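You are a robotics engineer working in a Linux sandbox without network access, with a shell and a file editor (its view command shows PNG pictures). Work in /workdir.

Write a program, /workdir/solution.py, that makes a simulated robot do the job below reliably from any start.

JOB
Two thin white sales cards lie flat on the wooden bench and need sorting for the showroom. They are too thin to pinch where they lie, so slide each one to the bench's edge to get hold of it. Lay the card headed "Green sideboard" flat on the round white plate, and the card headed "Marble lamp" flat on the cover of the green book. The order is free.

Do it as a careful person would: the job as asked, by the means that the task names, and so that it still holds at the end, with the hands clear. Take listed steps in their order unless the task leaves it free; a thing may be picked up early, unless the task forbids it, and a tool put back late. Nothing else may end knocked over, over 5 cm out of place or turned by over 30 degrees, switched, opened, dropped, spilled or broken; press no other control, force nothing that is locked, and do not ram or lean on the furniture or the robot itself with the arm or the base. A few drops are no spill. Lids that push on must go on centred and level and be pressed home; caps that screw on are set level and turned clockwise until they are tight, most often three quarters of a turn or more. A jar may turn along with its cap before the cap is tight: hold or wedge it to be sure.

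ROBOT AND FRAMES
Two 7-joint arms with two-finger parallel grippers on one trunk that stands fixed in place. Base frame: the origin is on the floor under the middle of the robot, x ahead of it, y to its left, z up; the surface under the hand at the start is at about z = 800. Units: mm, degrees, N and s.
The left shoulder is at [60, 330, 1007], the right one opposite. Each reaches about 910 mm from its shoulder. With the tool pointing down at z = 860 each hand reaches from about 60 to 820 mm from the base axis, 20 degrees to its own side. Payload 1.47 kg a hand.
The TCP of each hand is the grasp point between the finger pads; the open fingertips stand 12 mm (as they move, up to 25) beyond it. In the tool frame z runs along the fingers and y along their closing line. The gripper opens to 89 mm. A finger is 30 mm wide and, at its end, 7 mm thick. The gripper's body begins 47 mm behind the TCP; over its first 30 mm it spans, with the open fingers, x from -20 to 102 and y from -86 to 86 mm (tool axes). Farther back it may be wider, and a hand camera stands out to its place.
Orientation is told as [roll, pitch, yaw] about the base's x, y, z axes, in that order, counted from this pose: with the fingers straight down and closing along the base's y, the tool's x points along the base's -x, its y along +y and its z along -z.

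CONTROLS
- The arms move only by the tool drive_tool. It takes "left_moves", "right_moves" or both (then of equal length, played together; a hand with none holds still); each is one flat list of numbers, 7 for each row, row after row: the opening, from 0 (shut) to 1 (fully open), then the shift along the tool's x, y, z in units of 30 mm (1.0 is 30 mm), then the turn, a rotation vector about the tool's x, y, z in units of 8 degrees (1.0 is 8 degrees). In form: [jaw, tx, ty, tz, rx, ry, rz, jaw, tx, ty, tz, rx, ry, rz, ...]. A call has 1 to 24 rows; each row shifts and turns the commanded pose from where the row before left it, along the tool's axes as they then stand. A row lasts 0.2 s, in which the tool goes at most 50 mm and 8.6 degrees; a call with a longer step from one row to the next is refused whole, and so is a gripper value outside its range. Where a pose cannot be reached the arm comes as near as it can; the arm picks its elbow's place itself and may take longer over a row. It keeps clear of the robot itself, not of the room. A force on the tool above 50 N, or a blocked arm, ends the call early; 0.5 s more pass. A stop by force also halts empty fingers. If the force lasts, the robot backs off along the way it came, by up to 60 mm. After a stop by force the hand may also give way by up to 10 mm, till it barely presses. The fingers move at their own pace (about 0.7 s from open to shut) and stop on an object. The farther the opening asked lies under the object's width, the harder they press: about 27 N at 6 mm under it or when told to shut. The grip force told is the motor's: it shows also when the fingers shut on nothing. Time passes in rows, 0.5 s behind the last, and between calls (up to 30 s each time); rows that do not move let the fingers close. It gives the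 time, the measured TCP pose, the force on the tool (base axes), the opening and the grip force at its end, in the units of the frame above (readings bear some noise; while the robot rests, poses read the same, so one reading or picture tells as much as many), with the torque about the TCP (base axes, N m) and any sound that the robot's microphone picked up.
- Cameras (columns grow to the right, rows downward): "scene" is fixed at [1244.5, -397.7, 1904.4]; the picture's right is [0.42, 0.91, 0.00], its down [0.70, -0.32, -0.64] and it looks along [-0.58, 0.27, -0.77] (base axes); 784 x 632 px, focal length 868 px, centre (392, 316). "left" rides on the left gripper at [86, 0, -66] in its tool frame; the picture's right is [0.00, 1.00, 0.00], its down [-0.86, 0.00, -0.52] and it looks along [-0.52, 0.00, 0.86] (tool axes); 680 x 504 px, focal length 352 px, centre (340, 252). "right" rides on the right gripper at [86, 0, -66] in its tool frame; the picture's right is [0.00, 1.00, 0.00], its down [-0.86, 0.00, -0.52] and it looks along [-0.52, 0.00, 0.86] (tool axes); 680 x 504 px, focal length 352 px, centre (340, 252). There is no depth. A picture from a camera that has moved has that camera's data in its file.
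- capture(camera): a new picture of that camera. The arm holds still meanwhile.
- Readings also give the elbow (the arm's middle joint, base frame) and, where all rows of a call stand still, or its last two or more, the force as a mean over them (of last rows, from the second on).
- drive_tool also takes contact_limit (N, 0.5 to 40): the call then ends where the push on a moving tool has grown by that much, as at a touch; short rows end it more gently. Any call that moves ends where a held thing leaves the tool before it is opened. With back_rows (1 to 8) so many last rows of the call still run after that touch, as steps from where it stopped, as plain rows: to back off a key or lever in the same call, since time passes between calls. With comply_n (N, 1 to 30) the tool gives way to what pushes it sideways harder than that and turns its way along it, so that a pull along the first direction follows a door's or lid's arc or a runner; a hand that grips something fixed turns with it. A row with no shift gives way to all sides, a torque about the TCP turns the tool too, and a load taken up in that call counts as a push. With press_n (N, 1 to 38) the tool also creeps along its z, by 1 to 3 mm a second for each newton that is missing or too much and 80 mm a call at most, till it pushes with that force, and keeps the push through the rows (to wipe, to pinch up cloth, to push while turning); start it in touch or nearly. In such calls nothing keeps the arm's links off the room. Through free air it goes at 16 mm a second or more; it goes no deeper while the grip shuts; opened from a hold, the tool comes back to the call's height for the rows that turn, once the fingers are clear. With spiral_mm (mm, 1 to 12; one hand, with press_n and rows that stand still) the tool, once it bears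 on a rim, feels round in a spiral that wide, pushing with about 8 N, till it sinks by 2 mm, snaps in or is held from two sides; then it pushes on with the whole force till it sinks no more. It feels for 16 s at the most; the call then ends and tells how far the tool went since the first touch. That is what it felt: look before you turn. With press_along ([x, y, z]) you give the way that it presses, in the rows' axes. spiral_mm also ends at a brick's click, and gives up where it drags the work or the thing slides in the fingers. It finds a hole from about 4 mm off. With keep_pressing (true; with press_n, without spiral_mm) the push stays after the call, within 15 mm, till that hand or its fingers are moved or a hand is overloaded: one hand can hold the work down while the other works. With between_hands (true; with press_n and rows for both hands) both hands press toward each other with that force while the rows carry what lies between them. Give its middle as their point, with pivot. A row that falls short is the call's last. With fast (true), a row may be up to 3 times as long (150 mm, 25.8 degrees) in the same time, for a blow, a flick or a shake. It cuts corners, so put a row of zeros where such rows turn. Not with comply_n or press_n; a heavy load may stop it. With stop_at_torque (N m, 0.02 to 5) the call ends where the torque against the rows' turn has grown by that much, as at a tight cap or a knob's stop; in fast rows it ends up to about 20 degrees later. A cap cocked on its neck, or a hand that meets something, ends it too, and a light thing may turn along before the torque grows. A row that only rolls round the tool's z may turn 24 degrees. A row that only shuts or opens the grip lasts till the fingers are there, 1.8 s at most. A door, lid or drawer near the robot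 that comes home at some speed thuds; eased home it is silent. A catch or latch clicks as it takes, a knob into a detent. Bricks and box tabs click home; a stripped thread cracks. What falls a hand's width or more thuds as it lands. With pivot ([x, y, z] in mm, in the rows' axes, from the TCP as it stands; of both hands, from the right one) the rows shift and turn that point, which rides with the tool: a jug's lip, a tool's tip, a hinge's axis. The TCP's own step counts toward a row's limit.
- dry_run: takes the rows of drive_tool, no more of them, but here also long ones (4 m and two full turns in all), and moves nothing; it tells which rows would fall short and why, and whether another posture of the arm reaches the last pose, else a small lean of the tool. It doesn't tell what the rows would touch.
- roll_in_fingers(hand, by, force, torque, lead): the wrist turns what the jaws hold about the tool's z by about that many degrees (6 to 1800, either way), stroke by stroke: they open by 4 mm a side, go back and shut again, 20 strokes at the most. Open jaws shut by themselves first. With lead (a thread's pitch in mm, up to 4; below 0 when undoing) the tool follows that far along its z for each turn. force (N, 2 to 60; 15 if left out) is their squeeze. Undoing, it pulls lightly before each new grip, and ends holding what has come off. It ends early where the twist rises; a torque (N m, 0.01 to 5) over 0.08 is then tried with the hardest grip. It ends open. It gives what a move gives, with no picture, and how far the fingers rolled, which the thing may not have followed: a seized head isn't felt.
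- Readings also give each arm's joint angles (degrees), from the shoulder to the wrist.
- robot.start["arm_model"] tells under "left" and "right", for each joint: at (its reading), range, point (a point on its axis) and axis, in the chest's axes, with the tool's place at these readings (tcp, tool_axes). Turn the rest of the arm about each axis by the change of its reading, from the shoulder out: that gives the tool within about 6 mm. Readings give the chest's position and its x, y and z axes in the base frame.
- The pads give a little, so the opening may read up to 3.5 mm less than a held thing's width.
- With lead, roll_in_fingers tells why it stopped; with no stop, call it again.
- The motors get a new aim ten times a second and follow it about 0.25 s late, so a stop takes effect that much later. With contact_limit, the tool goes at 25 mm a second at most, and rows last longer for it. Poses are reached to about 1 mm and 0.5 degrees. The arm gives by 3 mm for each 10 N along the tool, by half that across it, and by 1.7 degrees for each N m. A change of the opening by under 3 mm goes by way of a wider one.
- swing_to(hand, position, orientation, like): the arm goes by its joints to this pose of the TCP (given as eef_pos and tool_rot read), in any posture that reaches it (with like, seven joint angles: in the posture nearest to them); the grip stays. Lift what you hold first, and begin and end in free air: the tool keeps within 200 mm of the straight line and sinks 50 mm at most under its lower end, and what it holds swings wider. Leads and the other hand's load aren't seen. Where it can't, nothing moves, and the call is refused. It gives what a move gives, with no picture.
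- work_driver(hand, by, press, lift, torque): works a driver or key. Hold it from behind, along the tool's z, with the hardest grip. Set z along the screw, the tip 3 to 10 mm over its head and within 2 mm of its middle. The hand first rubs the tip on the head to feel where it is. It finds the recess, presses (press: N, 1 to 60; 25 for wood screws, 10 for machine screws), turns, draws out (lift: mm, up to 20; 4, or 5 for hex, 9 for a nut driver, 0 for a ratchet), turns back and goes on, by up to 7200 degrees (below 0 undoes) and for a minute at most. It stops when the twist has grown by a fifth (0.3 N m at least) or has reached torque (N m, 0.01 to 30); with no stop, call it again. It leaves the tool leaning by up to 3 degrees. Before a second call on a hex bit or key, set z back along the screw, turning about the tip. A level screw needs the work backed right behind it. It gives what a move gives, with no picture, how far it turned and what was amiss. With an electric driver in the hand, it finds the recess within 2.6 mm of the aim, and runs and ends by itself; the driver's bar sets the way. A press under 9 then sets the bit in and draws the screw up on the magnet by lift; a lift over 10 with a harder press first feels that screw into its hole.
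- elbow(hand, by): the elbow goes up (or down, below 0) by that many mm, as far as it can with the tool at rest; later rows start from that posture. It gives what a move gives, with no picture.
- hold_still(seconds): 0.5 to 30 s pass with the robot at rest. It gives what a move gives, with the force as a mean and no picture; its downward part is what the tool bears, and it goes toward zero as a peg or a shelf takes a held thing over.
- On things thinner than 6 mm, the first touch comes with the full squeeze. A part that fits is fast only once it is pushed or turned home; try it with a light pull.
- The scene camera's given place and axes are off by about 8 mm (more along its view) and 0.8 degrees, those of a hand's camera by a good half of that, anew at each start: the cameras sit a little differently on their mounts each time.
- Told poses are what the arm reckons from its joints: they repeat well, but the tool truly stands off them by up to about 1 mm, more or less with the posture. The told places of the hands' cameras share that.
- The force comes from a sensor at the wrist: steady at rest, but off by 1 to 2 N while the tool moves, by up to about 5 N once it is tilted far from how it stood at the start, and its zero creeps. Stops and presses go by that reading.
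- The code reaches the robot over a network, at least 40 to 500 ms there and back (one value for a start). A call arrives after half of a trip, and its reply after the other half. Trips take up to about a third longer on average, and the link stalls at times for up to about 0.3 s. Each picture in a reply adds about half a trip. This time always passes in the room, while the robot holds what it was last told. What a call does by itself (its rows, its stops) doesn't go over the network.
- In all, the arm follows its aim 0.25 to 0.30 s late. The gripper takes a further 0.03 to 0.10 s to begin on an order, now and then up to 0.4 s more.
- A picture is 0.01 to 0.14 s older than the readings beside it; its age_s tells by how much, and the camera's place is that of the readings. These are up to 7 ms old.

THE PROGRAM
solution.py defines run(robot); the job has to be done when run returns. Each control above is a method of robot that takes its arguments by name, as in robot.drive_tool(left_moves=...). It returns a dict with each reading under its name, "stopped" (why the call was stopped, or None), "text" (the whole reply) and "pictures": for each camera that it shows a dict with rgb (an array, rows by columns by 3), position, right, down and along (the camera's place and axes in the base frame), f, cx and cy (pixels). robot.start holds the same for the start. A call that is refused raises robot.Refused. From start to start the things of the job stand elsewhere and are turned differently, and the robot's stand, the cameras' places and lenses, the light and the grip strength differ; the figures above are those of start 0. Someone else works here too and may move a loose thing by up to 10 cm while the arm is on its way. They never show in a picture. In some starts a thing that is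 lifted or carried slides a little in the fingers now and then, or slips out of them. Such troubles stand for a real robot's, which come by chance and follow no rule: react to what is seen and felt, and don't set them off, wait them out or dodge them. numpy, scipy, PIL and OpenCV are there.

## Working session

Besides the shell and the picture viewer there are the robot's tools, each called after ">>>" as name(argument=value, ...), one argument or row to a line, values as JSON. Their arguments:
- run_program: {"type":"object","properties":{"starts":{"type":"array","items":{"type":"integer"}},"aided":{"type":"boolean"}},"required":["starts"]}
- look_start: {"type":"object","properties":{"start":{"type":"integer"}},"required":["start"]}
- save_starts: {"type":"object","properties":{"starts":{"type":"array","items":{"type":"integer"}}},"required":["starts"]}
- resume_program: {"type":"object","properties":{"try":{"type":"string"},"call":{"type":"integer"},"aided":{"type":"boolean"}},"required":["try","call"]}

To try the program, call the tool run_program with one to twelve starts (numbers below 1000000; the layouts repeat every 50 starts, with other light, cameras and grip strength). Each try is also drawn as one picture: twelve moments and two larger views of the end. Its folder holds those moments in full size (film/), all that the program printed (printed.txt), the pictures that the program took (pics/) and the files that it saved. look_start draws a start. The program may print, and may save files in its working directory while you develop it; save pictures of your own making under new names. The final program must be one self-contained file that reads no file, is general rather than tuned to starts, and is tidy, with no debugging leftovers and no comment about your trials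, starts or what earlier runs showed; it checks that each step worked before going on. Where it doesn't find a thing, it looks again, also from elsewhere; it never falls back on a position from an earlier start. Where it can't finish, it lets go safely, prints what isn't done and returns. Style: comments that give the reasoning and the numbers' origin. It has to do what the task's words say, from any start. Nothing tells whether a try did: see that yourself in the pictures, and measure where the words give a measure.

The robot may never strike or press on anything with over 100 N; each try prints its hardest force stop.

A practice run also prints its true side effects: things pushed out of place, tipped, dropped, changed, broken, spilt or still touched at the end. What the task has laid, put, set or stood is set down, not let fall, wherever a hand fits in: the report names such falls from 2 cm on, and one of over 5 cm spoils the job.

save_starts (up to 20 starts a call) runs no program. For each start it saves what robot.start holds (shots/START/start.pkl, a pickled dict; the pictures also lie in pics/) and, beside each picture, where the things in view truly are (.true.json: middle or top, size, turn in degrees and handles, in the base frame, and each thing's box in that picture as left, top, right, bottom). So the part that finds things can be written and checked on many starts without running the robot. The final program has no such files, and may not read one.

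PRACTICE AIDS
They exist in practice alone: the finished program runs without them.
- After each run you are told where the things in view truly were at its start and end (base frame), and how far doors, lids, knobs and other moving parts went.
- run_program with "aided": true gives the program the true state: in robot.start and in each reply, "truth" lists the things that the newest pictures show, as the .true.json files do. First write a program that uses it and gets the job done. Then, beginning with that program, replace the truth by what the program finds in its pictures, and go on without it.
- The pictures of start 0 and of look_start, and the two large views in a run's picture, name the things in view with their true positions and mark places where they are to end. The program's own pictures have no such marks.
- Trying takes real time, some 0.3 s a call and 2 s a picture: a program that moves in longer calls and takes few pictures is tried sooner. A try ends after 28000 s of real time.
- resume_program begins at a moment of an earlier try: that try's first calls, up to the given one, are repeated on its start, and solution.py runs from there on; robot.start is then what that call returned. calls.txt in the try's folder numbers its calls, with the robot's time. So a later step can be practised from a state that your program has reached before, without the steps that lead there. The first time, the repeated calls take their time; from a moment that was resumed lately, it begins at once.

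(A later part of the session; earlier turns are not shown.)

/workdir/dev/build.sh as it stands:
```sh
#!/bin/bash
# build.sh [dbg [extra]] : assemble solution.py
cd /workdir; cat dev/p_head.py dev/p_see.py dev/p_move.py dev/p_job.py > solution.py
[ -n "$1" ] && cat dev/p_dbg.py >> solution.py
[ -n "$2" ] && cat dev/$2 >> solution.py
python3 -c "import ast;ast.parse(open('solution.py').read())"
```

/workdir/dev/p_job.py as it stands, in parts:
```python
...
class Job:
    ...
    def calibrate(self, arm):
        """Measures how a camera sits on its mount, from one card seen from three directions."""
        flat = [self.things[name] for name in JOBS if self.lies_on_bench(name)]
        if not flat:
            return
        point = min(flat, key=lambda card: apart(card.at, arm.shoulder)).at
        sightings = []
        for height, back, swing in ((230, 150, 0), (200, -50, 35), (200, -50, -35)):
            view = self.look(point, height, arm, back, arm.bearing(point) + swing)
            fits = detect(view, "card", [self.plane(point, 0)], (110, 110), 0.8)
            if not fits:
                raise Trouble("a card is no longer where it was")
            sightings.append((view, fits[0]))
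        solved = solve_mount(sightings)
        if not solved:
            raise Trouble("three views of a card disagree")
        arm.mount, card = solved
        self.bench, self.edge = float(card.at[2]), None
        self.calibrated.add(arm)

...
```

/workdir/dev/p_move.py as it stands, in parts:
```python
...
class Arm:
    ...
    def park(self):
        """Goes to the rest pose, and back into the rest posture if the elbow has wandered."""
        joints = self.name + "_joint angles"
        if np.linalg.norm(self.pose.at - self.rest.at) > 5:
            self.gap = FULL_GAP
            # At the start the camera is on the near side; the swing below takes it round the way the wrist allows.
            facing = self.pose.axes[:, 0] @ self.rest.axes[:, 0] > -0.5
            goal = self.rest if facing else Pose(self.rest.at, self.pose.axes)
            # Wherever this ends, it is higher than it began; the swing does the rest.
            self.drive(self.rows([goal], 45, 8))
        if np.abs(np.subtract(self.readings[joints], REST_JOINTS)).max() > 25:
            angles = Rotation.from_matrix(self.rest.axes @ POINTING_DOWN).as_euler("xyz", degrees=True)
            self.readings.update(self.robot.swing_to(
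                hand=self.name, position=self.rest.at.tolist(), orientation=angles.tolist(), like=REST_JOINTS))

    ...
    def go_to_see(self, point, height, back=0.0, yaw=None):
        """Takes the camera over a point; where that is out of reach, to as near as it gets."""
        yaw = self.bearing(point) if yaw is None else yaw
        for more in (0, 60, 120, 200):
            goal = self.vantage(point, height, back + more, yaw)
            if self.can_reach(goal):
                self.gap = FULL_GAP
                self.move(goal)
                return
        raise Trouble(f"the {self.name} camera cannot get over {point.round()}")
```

```bash
cd /workdir && head -60 runs/009_start1/printed.txt | cut -c1-260; cat dev/kin.py
```

```text
> withdraw
    [1] t=1.7 drive l [389.5, 380.3, 1150.1] F=[0.0, -0.5, -0.1] w=88.8 q=[55, -38, -39, 110, -23, 101, -162] 
    [2] t=6.0 swing l [390.0, 380.1, 1150.4] F=[-0.1, 0.8, 0.5] w=88.8 q=[41, -52, -28, 127, -28, 82, 19] 
    [3] t=7.8 drive r [389.0, -379.9, 1149.5] F=[-0.1, 0.5, 0.0] w=88.8 q=[68, -46, -43, 109, -31, 106, -154] 
    [4] t=11.9 swing r [389.4, -380.1, 1149.6] F=[0.0, 0.0, -0.3] w=88.8 q=[40, -52, -28, 127, -28, 82, 18] 
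> survey
    [6] t=13.9 drive l [337.9, 150.2, 1038.6] F=[0.1, 1.3, 1.0] w=88.8 q=[45, -48, 0, 153, -25, 56, 55] 
    [8] t=17.4 drive l [390.3, 381.1, 1151.2] F=[0.6, 0.9, 0.6] w=88.8 q=[41, -52, -28, 127, -28, 82, 18] 
    [10] t=19.5 drive r [338.7, -150.0, 1039.6] F=[-0.2, -0.1, 0.0] w=88.8 q=[44, -48, 1, 153, -24, 56, 55] 
    [12] t=22.7 drive r [390.9, -380.3, 1149.9] F=[-0.2, 0.2, -0.3] w=88.8 q=[40, -52, -28, 127, -28, 81, 18] 
    [14] t=24.5 drive l [578.1, 230.2, 1039.6] F=[0.1, 1.0, 0.4] w=88.8 q=[53, -12, -38, 126, -24, 37, 29] 
    [16] t=27.6 drive l [388.7, 379.2, 1149.9] F=[0.0, 0.8, 0.2] w=88.8 q=[41, -53, -27, 128, -29, 81, 19] 
    [18] t=29.9 drive r [578.2, -129.7, 1040.7] F=[0.1, -0.1, 0.1] w=88.8 q=[53, -4, -28, 119, -22, 40, 39] 
= survey Green [376.9 152.2 795.6] err [ 1.9  7.2 -4.4] yerr -0.4 tilt 0.7/0 | Marbl [397.8 -86.5 793.3] err [ 1.8  8.5 -6.7] yerr 0.5 tilt 0.4/0 | plate [616.5 147.7 815.3] err [ 1.5  7.7 -4.7] | book [ 636.  -151.9  828.4] err [-3.   4.1  0.4] yerr 0.0 tilt 
> calibrate left
    [20] t=33.7 drive r [389.3, -380.2, 1148.0] F=[-0.2, 0.0, -0.6] w=88.8 q=[41, -53, -28, 128, -28, 81, 18] 
    [21] dry: left hand would fall short: row 2 (row 2: joint 2, 4 at its end (1 is at the shoulder); short by 104.0 mm and 16.0 degrees; no clear posture reaches the last pose from he
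    [22] dry: left hand would fall short: row 2 (row 2: joint 2, 4 at its end (1 is at the shoulder); short by 132.0 mm and 22.0 degrees; no clear posture reaches the last pose from he
    [23] dry: left hand would fall short: row 2 (row 2: joint 2, 4 at its end (1 is at the shoulder); short by 150.0 mm and 27.0 degrees; no clear posture reaches the last pose from he
    [24] dry: left hand would fall short: row 2 (row 2: the arm would meet the robot's body; short by 159.0 mm and 30.0 degrees; no clear posture reaches the last pose from here)
Looking again: the left camera cannot get over [377. 152. 800.]
> withdraw
> survey
    [26] t=36.2 drive l [295.0, 151.8, 1018.9] F=[0.1, 1.6, 0.7] w=88.8 q=[45, -56, 6, 159, -21, 59, 58] 
    [29] t=39.7 drive l [536.2, 148.0, 1020.3] F=[0.0, 0.9, 1.0] w=88.8 q=[37, -12, -12, 130, -24, 36, 41] 
    [31] t=43.4 drive l [388.4, 379.4, 1148.5] F=[-0.1, 0.8, 0.4] w=88.8 q=[31, -49, -23, 129, -22, 78, 13] 
    [33] t=45.4 drive r [554.8, -152.1, 1020.2] F=[-0.1, -0.1, 0.2] w=88.8 q=[51, -10, -27, 128, -28, 36, 42] 
= survey Green [376.7 152.1 794.7] err [ 1.7  7.1 -5.3] yerr -0.4 tilt 2.4/0 | Marbl [397.7 -86.3 793.3] err [ 1.7  8.7 -6.7] yerr 0.6 tilt 0.4/0 | plate [615.8 146.9 814.9] err [ 0.8  6.9 -5.1] | book [ 636.2 -152.2  828.3] err [-2.8  3.8  0.3] yerr 0.0 tilt 
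> calibrate left
    [35] t=49.3 drive r [388.7, -380.9, 1149.2] F=[0.3, -0.1, -0.2] w=88.8 q=[40, -52, -28, 128, -28, 82, 18] 
    [36] dry: left hand would fall short: row 2 (row 2: joint 2, 4 at its end (1 is at the shoulder); short by 103.0 mm and 16.0 degrees; no clear posture reaches the last pose from he
    [37] dry: left hand would fall short: row 2 (row 2: joint 2, 4 at its end (1 is at the shoulder); short by 131.0 mm and 22.0 degrees; no clear posture reaches the last pose from he
    [38] dry: left hand would fall short: row 2 (row 2: joint 2, 4 at its end (1 is at the shoulder); short by 149.0 mm and 27.0 degrees; no clear posture reaches the last pose from he
    [39] dry: left hand would fall short: row 2 (row 2: the arm would meet the robot's body; short by 159.0 mm and 30.0 degrees; no clear posture reaches the last pose from here)
Looking again: the left camera cannot get over [377. 152. 800.]
> withdraw
> survey
    [41] t=51.7 drive l [295.1, 152.2, 1019.9] F=[0.0, 1.1, 0.7] w=88.8 q=[36, -58, 13, 160, -12, 57, 50] 
    [44] t=56.1 drive l [535.2, 147.4, 1019.3] F=[0.1, 1.8, 1.1] w=88.8 q=[22, -12, 2, 131, -20, 35, 38] 
    [46] t=60.6 drive l [390.2, 379.1, 1148.9] F=[-0.1, 1.1, 0.8] w=88.8 q=[20, -46, -18, 129, -15, 75, 6] 
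    [48] t=62.6 drive r [556.2, -152.2, 1020.5] F=[0.5, 0.2, -0.4] w=88.8 q=[51, -9, -27, 127, -27, 36, 42] 
= survey Green [376.6 152.3 794.8] err [ 1.6  7.3 -5.2] yerr -0.4 tilt 2.6/0 | Marbl [397.6 -86.2 793.1] err [ 1.6  8.8 -6.9] yerr 0.6 tilt 0.4/0 | plate [616.  146.7 815.2] err [ 1.   6.7 -4.8] | book [ 635.5 -152.1  827.7] err [-3.5  3.9 -0.3] yerr 0.0 tilt 
> calibrate left
    [50] t=66.3 drive r [389.4, -380.6, 1148.8] F=[0.3, -0.3, -0.6] w=88.8 q=[41, -53, -28, 128, -29, 82, 19] 
    [51] dry: left hand would fall short: row 2 (row 2: joint 2, 4 at its end (1 is at the shoulder); short by 104.0 mm and 15.0 degrees; no clear posture reaches the last pose from he
    [52] dry: left hand would fall short: row 2 (row 2: joint 2, 4 at its end (1 is at the shoulder); short by 132.0 mm and 22.0 degrees; no clear posture reaches the last pose from he
    [53] dry: left hand would fall short: row 2 (row 2: joint 2, 4 at its end (1 is at the shoulder); short by 151.0 mm and 27.0 degrees; no clear posture reaches the last pose from he
    [54] dry: left hand would fall short: row 2 (row 2: the arm would meet the robot's body; short by 160.0 mm and 30.0 degrees; no clear posture reaches the last pose from here)
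Looking again: the left camera cannot get over [377. 152. 800.]
> withdraw
> survey
    [56] t=69.3 drive l [295.5, 152.3, 1021.5] F=[0.1, 1.3, 0.6] w=88.8 q=[28, -60, 20, 160, -3, 56, 42] 
    [59] t=73.0 drive l [535.4, 146.8, 1018.8] F=[-0.1, 1.4, 0.8] w=88.8 q=[8, -12, 16, 131, -16, 34, 35] 
    [61] t=76.7 drive l [389.2, 380.6, 1148.5] F=[0.2, 1.0, 0.5] w=88.8 q=[8, -44, -12, 130, -7, 74, -2] 
    [62] t=78.2 swing l [390.2, 379.7, 1150.1] F=[-0.3, 1.0, 0.9] w=88.8 q=[41, -52, -28, 127, -28, 82, 18] 
    [64] t=80.3 drive r [555.3, -152.0, 1020.2] F=[0.3, -0.1, -0.4] w=88.8 q=[52, -9, -29, 127, -28, 36, 42] 
= survey Green [376.5 152.2 794.9] err [ 1.5  7.2 -5.1] yerr -0.4 tilt 2.4/0 | Marbl [397.6 -86.  793.5] err [ 1.6  9.  -6.5] yerr 0.7 tilt 0.5/0 | plate [616.2 146.8 815.6] err [ 1.2  6.8 -4.4] | book [ 636.1 -152.   828.3] err [-2.9  4.   0.3] yerr -0.0 tilt
> calibrate left
    [66] t=83.9 drive r [389.6, -381.4, 1148.4] F=[0.0, -0.5, -0.4] w=88.8 q=[42, -53, -28, 128, -29, 81, 19] 
    [67] dry: left hand would fall short: row 2 (row 2: joint 2, 4 at its end (1 is at the shoulder); short by 104.0 mm and 16.0 degrees; no clear posture reaches the last pose from he
import numpy as np,pickle
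from scipy.spatial.transform import Rotation as Rot
import sys; sys.path.insert(0,'dev')
from lib0 import *
S=pickle.load(open('shots/0/start.pkl','rb'))
class Arm:
    def __init__(s,h):
        m=S['arm_model'][h]; s.at=np.array(m['at']); s.pt=np.array(m['point'])+[0,0,1007]; s.ax=np.array(m['axis']); s.ax/=np.linalg.norm(s.ax,axis=1)[:,None]
        s.tcp=np.array(m['tcp'])+[0,0,1007]; s.R=np.array(m['tool_axes']).T; s.rng=np.array(m['range'])
    def fk(s,q):
        R=np.eye(3);t=np.zeros(3);P=[];A=[]
        for i in range(7):
            P.append(R@s.pt[i]+t);A.append(R@s.ax[i])
            r=Rot.from_rotvec(s.ax[i]*np.radians(q[i]-s.at[i])).as_matrix()
            t=t+R@(s.pt[i]-r@s.pt[i]);R=R@r
        p=R@s.tcp+t;P=np.array(P);A=np.array(A)
        J=np.vstack([np.cross(A,p-P).T/300,A.T])
        return p,R@s.R,J,P
    def step(s,q,P,R,it=30):
        q=np.array(q,float)
        for _ in range(it):
            p,r,J,_=s.fk(q)
            e=np.r_[(P-p)/300,Rot.from_matrix(R@r.T).as_rotvec()]
            if np.linalg.norm(e)<1e-4: break
            d=J.T@np.linalg.solve(J@J.T+1e-4*np.eye(6),e)
            d*=min(1,0.2/np.abs(d).max())
            q+=np.degrees(d)
        return q
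    def path(s,q,P,R,n=20):
        p,r,_,_=s.fk(q); rv=Rot.from_matrix(R@r.T).as_rotvec()
        for i in range(1,n+1): q=s.step(q,p+(np.array(P)-p)*i/n,Rot.from_rotvec(rv*i/n).as_matrix()@r)
        return q
if __name__=='__main__':
    a=Arm('left')
    q=np.array([60,-27,-25,147,-13,57,-136.])
    for P,R,real in [([260,104,930],side(8,0,1),[71,-18,30,169,-74,80,-118]),([249,104,803],side(8,0,1),[72,26,26,158,-83,93,-88]),([295,104,805],side(8,0,1),[67,24,21,160,-94,90,-89]),([295,104,851],side(8,0,1),[66,8,23,164,-90,85,-97]),([593,95,885],side(30,0,1),[32,14,-4,127,-124,29,-126]),([575,96,843],side(50,0,1),[30,17,-7,125,-89,14,-161])]:
        q=a.path(q,P,R); pts=a.fk(q)[3]; print(q.round(),real,'elbow',pts[3].round(),'wrist',pts[4].round(), 'real', a.fk(real)[3][3].round(),a.fk(real)[3][4].round())
```

View /workdir/runs/009_start1/film.png

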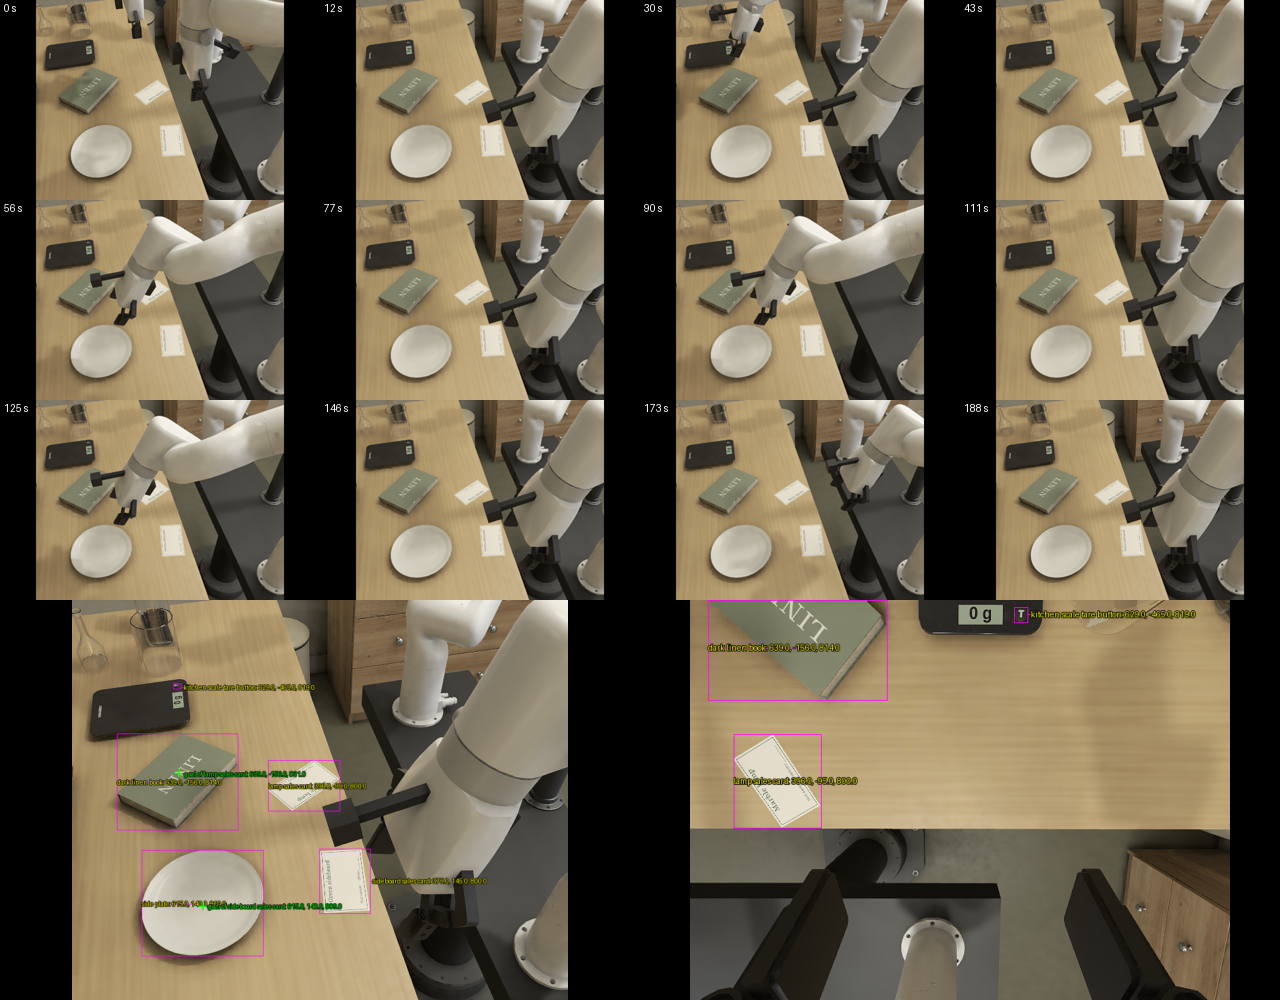

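```bash
cd /workdir && python3 - <<'E'
p='dev/p_move.py'; s=open(p).read()
s=s.replace("for more in (0, 60, 120, 200):","for more in (0, 60, -60, 120, -120, 200):")
s=s.replace("REST_JOINTS)).max() > 25:","REST_JOINTS)).max() > 15:")
open(p,'w').write(s)
p='dev/p_job.py'; s=open(p).read()
s=s.replace("((230, 150, 0), (200, -50, 35), (200, -50, -35))","((330, 40, 0), (200, -100, 40), (200, -100, -40))")
open(p,'w').write(s)
E
dev/build.sh dbg && echo ok
```

```text
ok
```

>>> run_program(
  starts=[1],
  aided=true,
)

```text
start 1: the program ran to its end; ended at 320 s after 202 calls; force stops 0; side effects: none; picture: runs/010_start1/film.png
truly, at the start (base frame, mm): sideboard sales card middle [375.0, 145.0, 800.0], turned -99.0 degrees; side plate middle [615.0, 140.0, 810.0], turned 115.0 degrees; lamp sales card middle [396.0, -95.0, 800.0], turned 29.0 degrees; dark linen book middle [639.0, -156.0, 814.0], turned 48.0 degrees; right cabinet door middle [856.0, -115.0, 1000.0], turned to 0.0 degrees (shut 0.0, open 100.0); kitchen scale tare button middle [629.0, -465.0, 819.0], slid to -0.0 (shut 0.0, open 2.0)
truly, at the end (base frame, mm): sideboard sales card middle [614.0, 138.0, 811.0], turned -81.0 degrees; side plate middle [615.0, 140.0, 810.0], turned 115.0 degrees; lamp sales card middle [644.0, -158.0, 828.0], turned 27.0 degrees; dark linen book middle [639.0, -156.0, 814.0], turned 48.0 degrees; kitchen scale tare button middle [629.0, -465.0, 819.0], slid to -0.0 (shut 0.0, open 2.0)
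truly, parts that move: right cabinet door turns from 0 (shut) to 100 (open) degrees: 0 at the start, 0 to 0 on the way, 0 at the end; kitchen scale tare button slides from 0 (shut) to 2 (open) mm: -0 at the start, -0 to -0 on the way, -0 at the end; ink pad lid turns from 0 (shut) to 175 (open) degrees: -0 at the start, -0 to -0 on the way, -0 at the end; left cabinet door turns from 0 (shut) to 100 (open) degrees: 0 at the start, 0 to 0 on the way, 0 at the end
 4.4] w=0.8 q=[70, 23, 18, 160, -93, 90, 91] 
    [180] t=285.5 drive l [340.7, 107.1, 858.7] F=[-0.6, 2.8, 1.0] w=0.5 q=[63, 5, 14, 165, -102, 80, 80] 
> check_hold Green sideboard left 
= check_hold held [ 0.4 -0.  43.1] Green [383.3 106.5 852.1] err [ 0.3  0.5 -0.9] yerr -0.0 tilt 8.8/9
    [183] t=288.2 drive r [505.7, 49.4, 1155.4] F=[0.1, 0.2, -0.4] w=88.8 q=[91, -8, -47, 107, -9, 42, 6] 
> hover left plate 
    [185] t=290.9 drive l [583.0, 131.5, 884.2] F=[-0.8, 2.5, 0.3] w=0.5 q=[37, 13, -6, 130, -106, 42, 50] 
= hover yaw 16
> check_hold Green sideboard left 
= check_hold held [-0.2 -0.  43.6] Green [620.  142.3 863.7] err [-0.   1.3 -1.3] yerr 0.1 tilt 28.0/28
> set_down left plate  16.086781134594105
    [187] t=292.1 drive l [582.4, 130.9, 878.5] F=[-0.6, 2.6, 0.6] w=0.5 q=[37, 14, -5, 130, -106, 43, 51] 
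    [188] t=293.6 drive l [583.3, 132.1, 853.5] F=[-0.7, 1.9, 0.6] w=0.5 q=[37, 18, -5, 129, -110, 43, 55] 
    [189] t=295.0 drive l [583.3, 132.0, 853.8] F=[-0.2, 2.0, 1.5] w=21.5 q=[37, 18, -5, 129, -110, 43, 55] 
    [190] t=298.2 drive l [558.0, 124.4, 843.0] F=[-0.1, 1.5, 0.7] w=22.0 q=[32, 14, -4, 130, -87, 28, 32] 
    [191] t=300.0 drive l [538.0, 118.7, 924.3] F=[-0.6, 1.5, 0.0] w=22.0 q=[33, 1, -2, 133, -70, 33, 15] 
= set_down plate [614.9 141.  820.5] err [-0.1  1.   0.5]
> withdraw
    [192] t=303.4 drive r [389.2, -379.0, 1149.7] F=[0.2, 0.6, -0.3] w=88.8 q=[52, -57, -31, 127, -36, 87, 26] 
    [193] t=306.1 drive l [390.5, 379.3, 1151.0] F=[-0.7, 0.8, 0.8] w=88.8 q=[26, -47, -21, 128, -18, 77, 9] 
    [194] t=307.2 swing l [390.4, 380.2, 1149.6] F=[-0.2, 1.4, 0.7] w=88.8 q=[41, -52, -28, 127, -28, 82, 19] 
> survey
    [196] t=310.0 drive l [496.7, 130.2, 1022.5] F=[-0.2, 0.8, 0.7] w=88.8 q=[48, -18, -18, 134, -32, 40, 50] 
    [198] t=314.3 drive l [390.3, 379.3, 1148.8] F=[-0.3, 1.0, 0.6] w=88.8 q=[40, -52, -27, 128, -28, 81, 18] 
    [200] t=316.3 drive r [562.7, -157.7, 1020.4] F=[0.6, 0.1, -0.2] w=88.8 q=[72, -11, -48, 126, -32, 38, 44] 
= survey Green [613.3 138.7 809.1] err [-0.7  0.7 -1.9] yerr -0.2 tilt 1.4/1 | plate [613.7 140.3 819.6] err [-1.3  0.3 -0.4] | Marbl [ 644.5 -156.2  829.5] err [0.5 1.8 1.5] yerr -0.4 tilt 1.8/0 | book [ 639.5 -154.4  824.9] err [ 0.5  1.6 -3.1] yerr -0.0 tilt 0.0/0 | edge [323.6   9.4 800.5] -0.2
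> withdraw
    [202] t=319.9 drive r [389.5, -380.3, 1147.7] F=[0.0, 0.4, -0.2] w=88.8 q=[52, -58, -31, 127, -36, 86, 26] 
"Green sideboard" lies on the plate.
"Marble lamp" lies on the book.
```

```bash
cd /workdir && cat runs/010_start1/printed.txt | cut -c1-250 | sed -n 15,175p
```

```text
> calibrate left
    [20] t=38.9 drive r [391.0, -379.2, 1149.9] F=[-0.2, 0.0, -0.4] w=88.8 q=[41, -52, -28, 127, -28, 82, 18] 
    [22] t=41.5 drive l [304.9, 192.9, 1029.8] F=[-0.2, 1.0, 1.3] w=88.8 q=[52, -72, -16, 163, -25, 60, 21] 
    [25] t=44.0 drive l [387.1, 154.0, 938.8] F=[-0.4, -0.2, 0.0] w=88.8 q=[52, -16, -23, 136, -5, 61, 42] 
    [28] t=47.0 drive l [380.7, 142.9, 939.8] F=[0.1, 0.5, 0.0] w=88.8 q=[63, -17, -30, 136, -12, 62, -29] 
= calibrate [3.57, 1.13, -4.62, -0.17, 0.47, 0.05] bench 799.2
> calibrate right
    [30] t=50.7 drive l [390.1, 378.5, 1149.3] F=[-0.2, 1.1, 0.4] w=88.8 q=[32, -49, -24, 128, -22, 78, 13] 
    [32] t=53.5 drive r [333.0, -134.8, 1028.6] F=[0.1, -0.2, -0.6] w=88.8 q=[58, -56, -19, 158, -26, 49, 20] 
    [35] t=56.6 drive r [400.0, -76.7, 938.9] F=[0.0, -0.3, -0.2] w=88.8 q=[84, -7, -44, 127, -8, 61, -32] 
    [38] t=59.6 drive r [407.8, -87.0, 938.7] F=[0.0, -0.2, -0.1] w=88.8 q=[79, -7, -44, 127, -3, 61, 41] 
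= calibrate [0.66, -3.39, 3.68, 0.07, 0.37, 0.04] bench 800.5
> survey
    [40] t=63.2 drive r [390.9, -378.6, 1149.6] F=[0.0, -0.3, -0.5] w=88.8 q=[54, -58, -32, 126, -37, 88, 27] 
    [42] t=66.0 drive l [295.8, 153.2, 1021.4] F=[0.1, 1.7, 1.1] w=88.8 q=[38, -58, 12, 159, -13, 57, 51] 
    [45] t=70.4 drive l [534.5, 147.8, 1020.8] F=[0.3, 1.3, 0.6] w=88.8 q=[23, -12, 1, 131, -21, 34, 39] 
    [47] t=74.9 drive l [389.7, 379.9, 1149.6] F=[0.3, 0.9, 0.2] w=88.8 q=[21, -46, -19, 128, -15, 76, 7] 
    [48] t=76.9 swing l [389.7, 380.2, 1150.5] F=[0.4, 0.9, 0.6] w=88.8 q=[41, -52, -28, 127, -28, 82, 19] 
    [50] t=78.9 drive r [556.0, -153.6, 1020.4] F=[0.2, -0.7, -0.5] w=88.8 q=[76, -13, -50, 126, -36, 39, 48] 
= survey Green [374.4 145.9 799.2] err [-0.6  0.9 -0.8] yerr -0.5 tilt 2.3/0 | Marbl [395.4 -92.7 799.2] err [-0.6  2.3 -0.8] yerr 0.6 tilt 0.6/0 | plate [614.  140.4 819.7] err [-1.   0.4 -0.3] | book [ 640.  -154.8  825. ] err [ 1.   1.2 -3. ] yerr
> slide Marble lamp  
    [53] t=82.4 drive r [341.4, -92.6, 925.4] F=[-0.3, -0.2, -0.7] w=88.8 q=[75, -30, -27, 154, -45, 46, 80] 
    [55] t=85.2 drive r [408.9, -94.8, 865.4] F=[0.0, -0.5, -0.2] w=0.0 q=[88, -1, -54, 136, -2, 45, 35] 
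    [56] t=88.0 drive r [407.3, -93.8, 824.9] F=[0.7, -0.7, 0.8] w=0.0 q=[86, 7, -52, 138, 9, 38, 28] stopped in row 11 (right hand): the force on the tool changed by as much as was asked; the commanded
    [58] t=92.6 drive r [375.5, -102.0, 824.5] F=[-1.2, -1.0, 14.9] w=0.0 q=[88, -2, -52, 145, -2, 36, 38] 
    [60] t=95.3 drive r [371.5, -105.4, 824.4] F=[-1.4, -1.2, 14.9] w=0.0 q=[87, -3, -52, 146, -4, 36, 39] 
    [62] t=96.7 drive r [369.1, -107.3, 829.9] F=[0.1, -0.5, -0.4] w=0.0 q=[86, -5, -51, 146, -6, 38, 40] 
Looking again: the right arm fell short of [ 372. -105.  836.]
> withdraw
    [63] t=98.5 drive r [368.9, -107.5, 930.5] F=[0.1, -0.1, -0.3] w=0.0 q=[82, -20, -44, 138, -16, 58, 49] 
    [64] t=101.5 drive r [390.4, -378.8, 1150.1] F=[0.0, -0.2, -0.4] w=88.8 q=[58, -60, -32, 126, -39, 90, 29] 
> survey
    [66] t=103.7 drive l [293.2, 146.5, 1019.7] F=[0.1, 1.4, 0.9] w=88.8 q=[45, -56, 7, 159, -20, 59, 58] 
    [69] t=107.5 drive l [533.3, 140.9, 1020.8] F=[-0.3, 1.3, 0.9] w=88.8 q=[35, -12, -10, 130, -25, 36, 42] 
    [71] t=111.0 drive l [388.6, 378.7, 1149.6] F=[0.1, 0.7, 0.3] w=88.8 q=[30, -49, -23, 128, -21, 78, 12] 
    [73] t=113.9 drive r [559.3, -156.1, 1021.7] F=[-0.2, 0.0, -0.5] w=88.8 q=[82, -15, -57, 126, -39, 40, 49] 
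= survey Green [374.5 146.1 799.5] err [-0.5  1.1 -0.5] yerr -0.5 tilt 2.0/0 | Marbl [ 359.4 -104.   799.9] err [-0.6  3.  -0.1] yerr -0.3 tilt 0.6/0 | plate [614.4 140.4 820. ] err [-0.6  0.4  0. ] | book [ 639.8 -155.2  825.1] err [ 0.8  0.8 -2.9] 
> slide Marble lamp  
    [76] t=118.2 drive r [306.3, -103.7, 925.0] F=[0.0, -0.2, -0.3] w=88.8 q=[79, -38, -26, 158, -46, 52, 84] 
    [78] t=120.1 drive r [372.7, -105.7, 865.7] F=[0.0, -0.8, -0.2] w=0.0 q=[96, -14, -60, 143, -17, 46, 49] 
    [79] t=122.8 drive r [372.2, -105.2, 824.7] F=[0.2, -0.9, 0.6] w=0.0 q=[100, -4, -65, 145, -6, 37, 40] stopped in row 11 (right hand): the force on the tool changed by as much as was asked; the commanded
    [81] t=125.7 drive r [383.5, -103.8, 824.7] F=[2.3, 0.8, 8.1] w=0.0 q=[101, -1, -66, 144, -1, 36, 36] 
    [83] t=128.3 drive r [379.0, -104.7, 824.5] F=[-4.5, -2.3, 17.0] w=0.0 q=[100, -2, -65, 144, -3, 36, 37] 
    [85] t=129.8 drive r [377.2, -106.2, 831.2] F=[0.3, 0.0, -0.2] w=0.0 q=[99, -5, -64, 144, -7, 38, 40] 
    [86] t=130.8 drive r [377.2, -107.0, 911.6] F=[0.1, -0.1, -0.1] w=0.0 q=[92, -20, -54, 138, -20, 55, 51] 
= slide Marbl [ 368.2 -104.9  799.7] err [ 1.2  1.1 -0.3] yerr -0.3 tilt 0.3/0 edge [ 325.1 -110.4  800.5]
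> pinch Marble lamp right
    [87] t=134.8 drive r [260.6, -104.5, 864.1] F=[-0.3, 0.2, -0.2] w=22.0 q=[101, 5, -2, 164, -79, 84, 79] 
    [89] t=138.2 drive l [328.8, -18.0, 1027.8] F=[-0.3, 1.0, 1.9] w=88.8 q=[61, -31, -9, 150, -10, 24, 7] 
    [90] t=139.4 drive r [260.8, -104.2, 805.1] F=[0.0, 0.3, -0.5] w=22.0 q=[103, 22, -5, 159, -81, 80, 91] 
    [92] t=142.4 drive r [296.7, -104.2, 804.7] F=[-0.9, -0.1, -0.1] w=22.0 q=[99, 23, -9, 159, -90, 79, 92] stopped in row 11 (right hand): the force on the tool changed by as much as was asked; the commanded
    [93] t=143.2 drive r [294.4, -105.0, 806.8] F=[-0.2, 0.2, -0.4] w=22.0 q=[99, 22, -9, 160, -89, 79, 91] 
    [94] t=144.6 drive r [294.8, -104.5, 808.9] F=[-0.6, 0.0, 3.8] w=2.0 q=[100, 22, -9, 159, -88, 80, 91] 
    [95] t=146.6 drive r [340.8, -105.6, 858.2] F=[-0.1, 0.1, -0.2] w=0.5 q=[92, 6, -15, 164, -100, 78, 80] 
> check_hold Marble lamp right 
= check_hold held [-0.5  0.  71.7] Marbl [ 411.6 -106.4  846.9] err [-0.4  0.6 -0.1] yerr -0.4 tilt 9.1/9
    [98] t=149.5 drive l [531.8, -65.1, 1155.9] F=[-0.2, 0.9, 1.8] w=88.8 q=[57, 1, -17, 100, 1, 43, 0] 
> hover right book 
    [100] t=152.6 drive r [574.7, -150.4, 883.3] F=[0.0, 0.3, -0.3] w=0.5 q=[67, 14, -38, 139, -138, 44, 77] 
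= hover yaw -3
> check_hold Marble lamp right 
= check_hold held [-0.7  0.  71.4] Marbl [ 642.8 -154.7  862.3] err [-1.2  1.3  0.3] yerr -0.4 tilt 17.1/17
> set_down right book  -3.218580662462518
    [102] t=154.7 drive r [574.5, -151.7, 879.7] F=[0.1, 0.2, -0.3] w=0.5 q=[67, 15, -38, 139, -138, 44, 77] 
    [103] t=155.7 drive r [574.4, -152.2, 871.9] F=[0.3, 0.2, -0.1] w=0.5 q=[67, 16, -38, 139, -138, 45, 79] 
    [104] t=157.3 drive r [574.5, -152.1, 872.0] F=[0.0, 0.3, -0.2] w=22.0 q=[67, 16, -38, 139, -138, 45, 79] 
    [105] t=161.1 drive r [546.0, -149.8, 862.4] F=[0.1, 0.1, -0.3] w=22.0 q=[68, 12, -50, 134, -104, 9, 37] 
    [106] t=162.8 drive r [525.9, -149.6, 941.4] F=[0.2, 0.1, -0.4] w=22.0 q=[71, -11, -47, 141, -81, 25, 5] 
= set_down book [ 639.2 -156.2  821.5] err [ 0.2 -0.2 -6.5] yerr -0.3 tilt 0.0/0
> withdraw
    [107] t=166.4 drive l [390.5, 378.9, 1149.6] F=[0.2, 0.8, 0.8] w=88.8 q=[33, -49, -24, 128, -23, 78, 14] 
    [108] t=169.4 drive r [390.2, -379.7, 1149.8] F=[0.1, 0.2, -0.3] w=88.8 q=[49, -56, -30, 127, -34, 85, 23] 
> survey
    [110] t=172.3 drive l [293.8, 147.9, 1020.2] F=[0.1, 1.3, 1.0] w=88.8 q=[38, -57, 12, 159, -14, 57, 52] 
    [112] t=176.6 drive l [387.8, 379.1, 1149.3] F=[-0.1, 0.8, 0.9] w=88.8 q=[32, -50, -24, 128, -23, 79, 14] 
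    [114] t=178.6 drive r [486.0, -152.3, 1020.7] F=[0.1, 0.1, 0.0] w=88.8 q=[58, -23, -29, 137, -39, 42, 54] 
    [116] t=182.2 drive r [390.3, -379.6, 1150.3] F=[0.5, 0.1, -0.1] w=88.8 q=[49, -56, -30, 127, -34, 85, 24] 
    [118] t=185.0 drive l [532.2, 140.6, 1021.0] F=[0.2, 1.0, 1.3] w=88.8 q=[38, -12, -12, 130, -26, 36, 43] 
= survey Green [374.7 145.9 799.6] err [-0.3  0.9 -0.4] yerr -0.5 tilt 2.0/0 | Marbl [ 643.5 -156.5  829.8] err [-0.5  1.5  1.8] yerr -0.6 tilt 1.1/0 | book [ 640.1 -154.9  823.9] err [ 1.1  1.1 -4.1] yerr -0.1 tilt 0.0/0 | plate [613.9 140.3 819.7] 
> slide Green sideboard  
    [121] t=188.9 drive l [322.5, 144.6, 926.6] F=[0.4, 0.9, 1.1] w=88.8 q=[44, -41, -1, 164, -25, 42, 60] 
    [123] t=191.5 drive l [385.7, 146.4, 864.1] F=[0.3, -0.3, 0.5] w=0.0 q=[50, -10, -20, 145, -5, 44, 33] 
    [124] t=194.2 drive l [386.5, 147.1, 824.2] F=[-0.3, 0.1, 1.3] w=0.0 q=[49, -4, -20, 148, -2, 36, 31] stopped in row 11 (left hand): the force on the tool changed by as much as was asked; the commanded 
Looking again: "Green sideboard" is not under the fingertips
> withdraw
    [126] t=197.1 drive l [387.5, 146.2, 929.8] F=[-0.1, -0.1, 0.0] w=0.0 q=[48, -16, -17, 139, -6, 56, 34] 
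    [127] t=199.3 drive l [390.2, 380.0, 1150.6] F=[-0.3, 0.4, 0.8] w=88.8 q=[35, -50, -25, 127, -24, 80, 14] 
> survey
    [129] t=201.5 drive l [295.4, 146.0, 1018.8] F=[0.4, 1.2, 0.9] w=88.8 q=[39, -56, 12, 159, -15, 57, 54] 
    [131] t=204.9 drive l [390.5, 380.1, 1149.9] F=[0.0, 0.3, 0.8] w=88.8 q=[35, -50, -25, 128, -24, 79, 15] 
    [133] t=207.1 drive r [562.0, -156.2, 1019.7] F=[0.0, 0.3, -0.5] w=88.8 q=[64, -10, -40, 126, -30, 36, 43] 
    [135] t=210.7 drive r [390.2, -379.3, 1150.1] F=[0.0, 0.2, -0.8] w=88.8 q=[50, -56, -30, 127, -34, 85, 24] 
    [137] t=212.8 drive l [531.4, 140.7, 1020.1] F=[-0.4, 1.0, 1.4] w=88.8 q=[41, -12, -15, 130, -27, 37, 44] 
= survey Green [403.5 207.5 800.7] err [-0.5  0.5  0.7] yerr -0.4 tilt 1.5/0 | Marbl [ 644.9 -156.7  829.8] err [0.9 1.3 1.8] yerr -0.5 tilt 1.8/0 | book [ 640.  -155.   825.2] err [ 1.   1.  -2.8] yerr -0.1 tilt 0.0/0 | plate [613.8 140.2 819.4] err
> slide Green sideboard  
    [140] t=215.8 drive l [350.8, 207.2, 924.9] F=[0.4, 0.7, 1.0] w=88.8 q=[38, -46, -12, 168, -31, 40, 49] 
    [142] t=218.4 drive l [414.9, 208.1, 865.2] F=[-0.1, -0.3, 0.2] w=0.0 q=[50, -10, -31, 145, -8, 44, 25] 
    [143] t=221.1 drive l [415.7, 208.7, 824.3] F=[-0.1, 0.5, 1.8] w=0.0 q=[50, -4, -32, 147, -3, 36, 21] stopped in row 11 (left hand): the force on the tool changed by as much as was asked; the commanded 
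    [145] t=226.3 drive l [392.6, 168.9, 824.1] F=[-2.1, -3.2, 12.1] w=0.0 q=[53, -5, -28, 149, -3, 36, 28] 
    [146] t=231.3 drive l [369.9, 132.9, 823.9] F=[0.3, -1.5, 11.4] w=0.0 q=[55, -5, -23, 149, -3, 35, 34] 
    [148] t=235.9 drive l [346.4, 105.3, 823.9] F=[-0.9, -2.0, 12.2] w=0.0 q=[57, -6, -20, 150, -3, 35, 40] 
    [150] t=237.4 drive l [344.5, 108.0, 829.3] F=[0.3, 0.3, 0.1] w=0.0 q=[57, -7, -19, 150, -4, 37, 40] 
Looking again: the left arm fell short of [346. 105. 836.]
> withdraw
    [151] t=239.2 drive l [344.2, 108.4, 930.7] F=[0.1, -0.5, 0.2] w=0.0 q=[55, -19, -16, 142, -6, 57, 43] 
    [152] t=242.2 drive l [390.7, 379.8, 1149.3] F=[-0.1, 0.7, 0.5] w=88.8 q=[40, -52, -28, 127, -28, 81, 18] 
> survey
    [154] t=245.2 drive l [255.4, 105.2, 1020.3] F=[-0.1, 1.1, 0.9] w=88.8 q=[47, -53, 16, 156, -14, 60, 64] 
    [156] t=249.7 drive l [388.8, 380.2, 1150.7] F=[0.2, 0.6, 0.5] w=88.8 q=[40, -52, -27, 128, -28, 82, 18] 
    [158] t=251.7 drive r [563.7, -157.8, 1021.0] F=[0.4, 0.4, -0.2] w=88.8 q=[66, -10, -43, 126, -31, 37, 44] 
    [160] t=256.0 drive r [391.0, -379.8, 1149.2] F=[0.5, 0.4, -0.2] w=88.8 q=[50, -56, -31, 127, -34, 85, 24] 
    [162] t=258.1 drive l [532.1, 139.6, 1020.0] F=[0.1, 0.7, 0.7] w=88.8 q=[48, -12, -21, 130, -29, 37, 46] 
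= survey Green [335.8 106.9 799.3] err [-0.2  0.9 -0.7] yerr -0.2 tilt 2.1/0 | Marbl [ 644.5 -156.7  829.7] err [0.5 1.3 1.7] yerr -0.4 tilt 2.1/0 | book [ 639.5 -155.   825. ] err [ 0.5  1.  -3. ] yerr -0.0 tilt 0.0/0 | plate [613.8 140.2 819.6] err
> slide Green sideboard  
    [165] t=260.9 drive l [281.5, 109.2, 924.8] F=[0.4, 0.8, 0.5] w=88.8 q=[58, -40, -2, 164, -29, 47, 74] 
    [167] t=263.5 drive l [347.6, 107.3, 866.0] F=[0.1, -0.1, 0.1] w=0.0 q=[63, -12, -25, 147, -7, 45, 44] 
    [168] t=266.1 drive l [348.1, 107.0, 824.5] F=[0.0, 0.1, 1.3] w=0.0 q=[63, -6, -25, 149, -4, 36, 41] stopped in row 10 (left hand): the force on the tool changed by as much as was asked; the commanded 
    [170] t=267.6 drive l [348.4, 107.1, 836.9] F=[0.1, 0.3, 0.1] w=0.0 q=[62, -8, -25, 149, -5, 39, 41] 
    [171] t=269.4 drive l [349.1, 107.2, 916.4] F=[0.0, -0.2, 0.0] w=0.0 q=[60, -18, -22, 143, -8, 54, 44] 
= slide Green [336.3 106.3 798. ] err [-0.7  1.3 -2. ] yerr -0.1 tilt 0.6/0 edge [323.6   9.4 800.5]
> pinch Green sideboard left
    [172] t=273.4 drive l [260.3, 106.9, 864.1] F=[-0.6, 2.5, 1.2] w=22.0 q=[71, 5, 28, 165, -81, 86, 80] 
    [174] t=276.8 drive r [327.9, 17.8, 1026.2] F=[0.1, 0.3, -0.3] w=88.8 q=[81, -34, -29, 149, -33, 27, 24] 
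    [175] t=278.0 drive l [260.9, 106.1, 805.1] F=[-0.9, 2.9, 1.2] w=22.0 q=[74, 24, 22, 159, -86, 91, 92] 
    [177] t=281.1 drive l [296.7, 106.2, 804.5] F=[-2.1, 2.8, 1.3] w=22.0 q=[70, 23, 18, 160, -94, 89, 92] stopped in row 11 (left hand): the force on the tool changed by as much as was asked; the commanded 
    [178] t=281.9 drive l [294.7, 106.6, 807.1] F=[-1.2, 2.7, 0.7] w=22.0 q=[70, 22, 18, 160, -93, 89, 91] 
    [179] t=283.5 drive l [295.0, 106.8, 808.7] F=[-1.3, 2.8, 4.4] w=0.8 q=[70, 23, 18, 160, -93, 90, 91] 
    [180] t=285.5 drive l [340.7, 107.1, 858.7] F=[-0.6, 2.8, 1.0] w=0.5 q=[63, 5, 14, 165, -102, 80, 80] 
> check_hold Green sideboard left 
= check_hold held [ 0.4 -0.  43.1] Green [383.3 106.5 852.1] err [ 0.3  0.5 -0.9] yerr -0.0 tilt 8.8/9
    [183] t=288.2 drive r [505.7, 49.4, 1155.4] F=[0.1, 0.2, -0.4] w=88.8 q=[91, -8, -47, 107, -9, 42, 6] 
> hover left plate 
    [185] t=290.9 drive l [583.0, 131.5, 884.2] F=[-0.8, 2.5, 0.3] w=0.5 q=[37, 13, -6, 130, -106, 42, 50] 
= hover yaw 16
> check_hold Green sideboard left 
= check_hold held [-0.2 -0.  43.6] Green [620.  142.3 863.7] err [-0.   1.3 -1.3] yerr 0.1 tilt 28.0/28
> set_down left plate  16.086781134594105
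    [187] t=292.1 drive l [582.4, 130.9, 878.5] F=[-0.6, 2.6, 0.6] w=0.5 q=[37, 14, -5, 130, -106, 43, 51] 
    [188] t=293.6 drive l [583.3, 132.1, 853.5] F=[-0.7, 1.9, 0.6] w=0.5 q=[37, 18, -5, 129, -110, 43, 55] 
    [189] t=295.0 drive l [583.3, 132.0, 853.8] F=[-0.2, 2.0, 1.5] w=21.5 q=[37, 18, -5, 129, -110, 43, 55] 
    [190] t=298.2 drive l [558.0, 124.4, 843.0] F=[-0.1, 1.5, 0.7] w=22.0 q=[32, 14, -4, 130, -87, 28, 32] 
    [191] t=300.0 drive l [538.0, 118.7, 924.3] F=[-0.6, 1.5, 0.0] w=22.0 q=[33, 1, -2, 133, -70, 33, 15] 
= set_down plate [614.9 141.  820.5] err [-0.1  1.   0.5]
> withdraw
    [192] t=303.4 drive r [389.2, -379.0, 1149.7] F=[0.2, 0.6, -0.3] w=88.8 q=[52, -57, -31, 127, -36, 87, 26] 
    [193] t=306.1 drive l [390.5, 379.3, 1151.0] F=[-0.7, 0.8, 0.8] w=88.8 q=[26, -47, -21, 128, -18, 77, 9] 
    [194] t=307.2 swing l [390.4, 380.2, 1149.6] F=[-0.2, 1.4, 0.7] w=88.8 q=[41, -52, -28, 127, -28, 82, 19] 
> survey
    [196] t=310.0 drive l [496.7, 130.2, 1022.5] F=[-0.2, 0.8, 0.7] w=88.8 q=[48, -18, -18, 134, -32, 40, 50] 
    [198] t=314.3 drive l [390.3, 379.3, 1148.8] F=[-0.3, 1.0, 0.6] w=88.8 q=[40, -52, -27, 128, -28, 81, 18] 
    [200] t=316.3 drive r [562.7, -157.7, 1020.4] F=[0.6, 0.1, -0.2] w=88.8 q=[72, -11, -48, 126, -32, 38, 44] 
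= survey Green [613.3 138.7 809.1] err [-0.7  0.7 -1.9] yerr -0.2 tilt 1.4/1 | plate [613.7 140.3 819.6] err [-1.3  0.3 -0.4] | Marbl [ 644.5 -156.2  829.5] err [0.5 1.8 1.5] yerr -0.4 tilt 1.8/0 | book [ 639.5 -154.4  824.9] err [ 0.5  1.6 -3.1] yer
> withdraw
    [202] t=319.9 drive r [389.5, -380.3, 1147.7] F=[0.0, 0.4, -0.2] w=88.8 q=[52, -58, -31, 127, -36, 86, 26] 
"Green sideboard" lies on the plate.
"Marble lamp" lies on the book.
```

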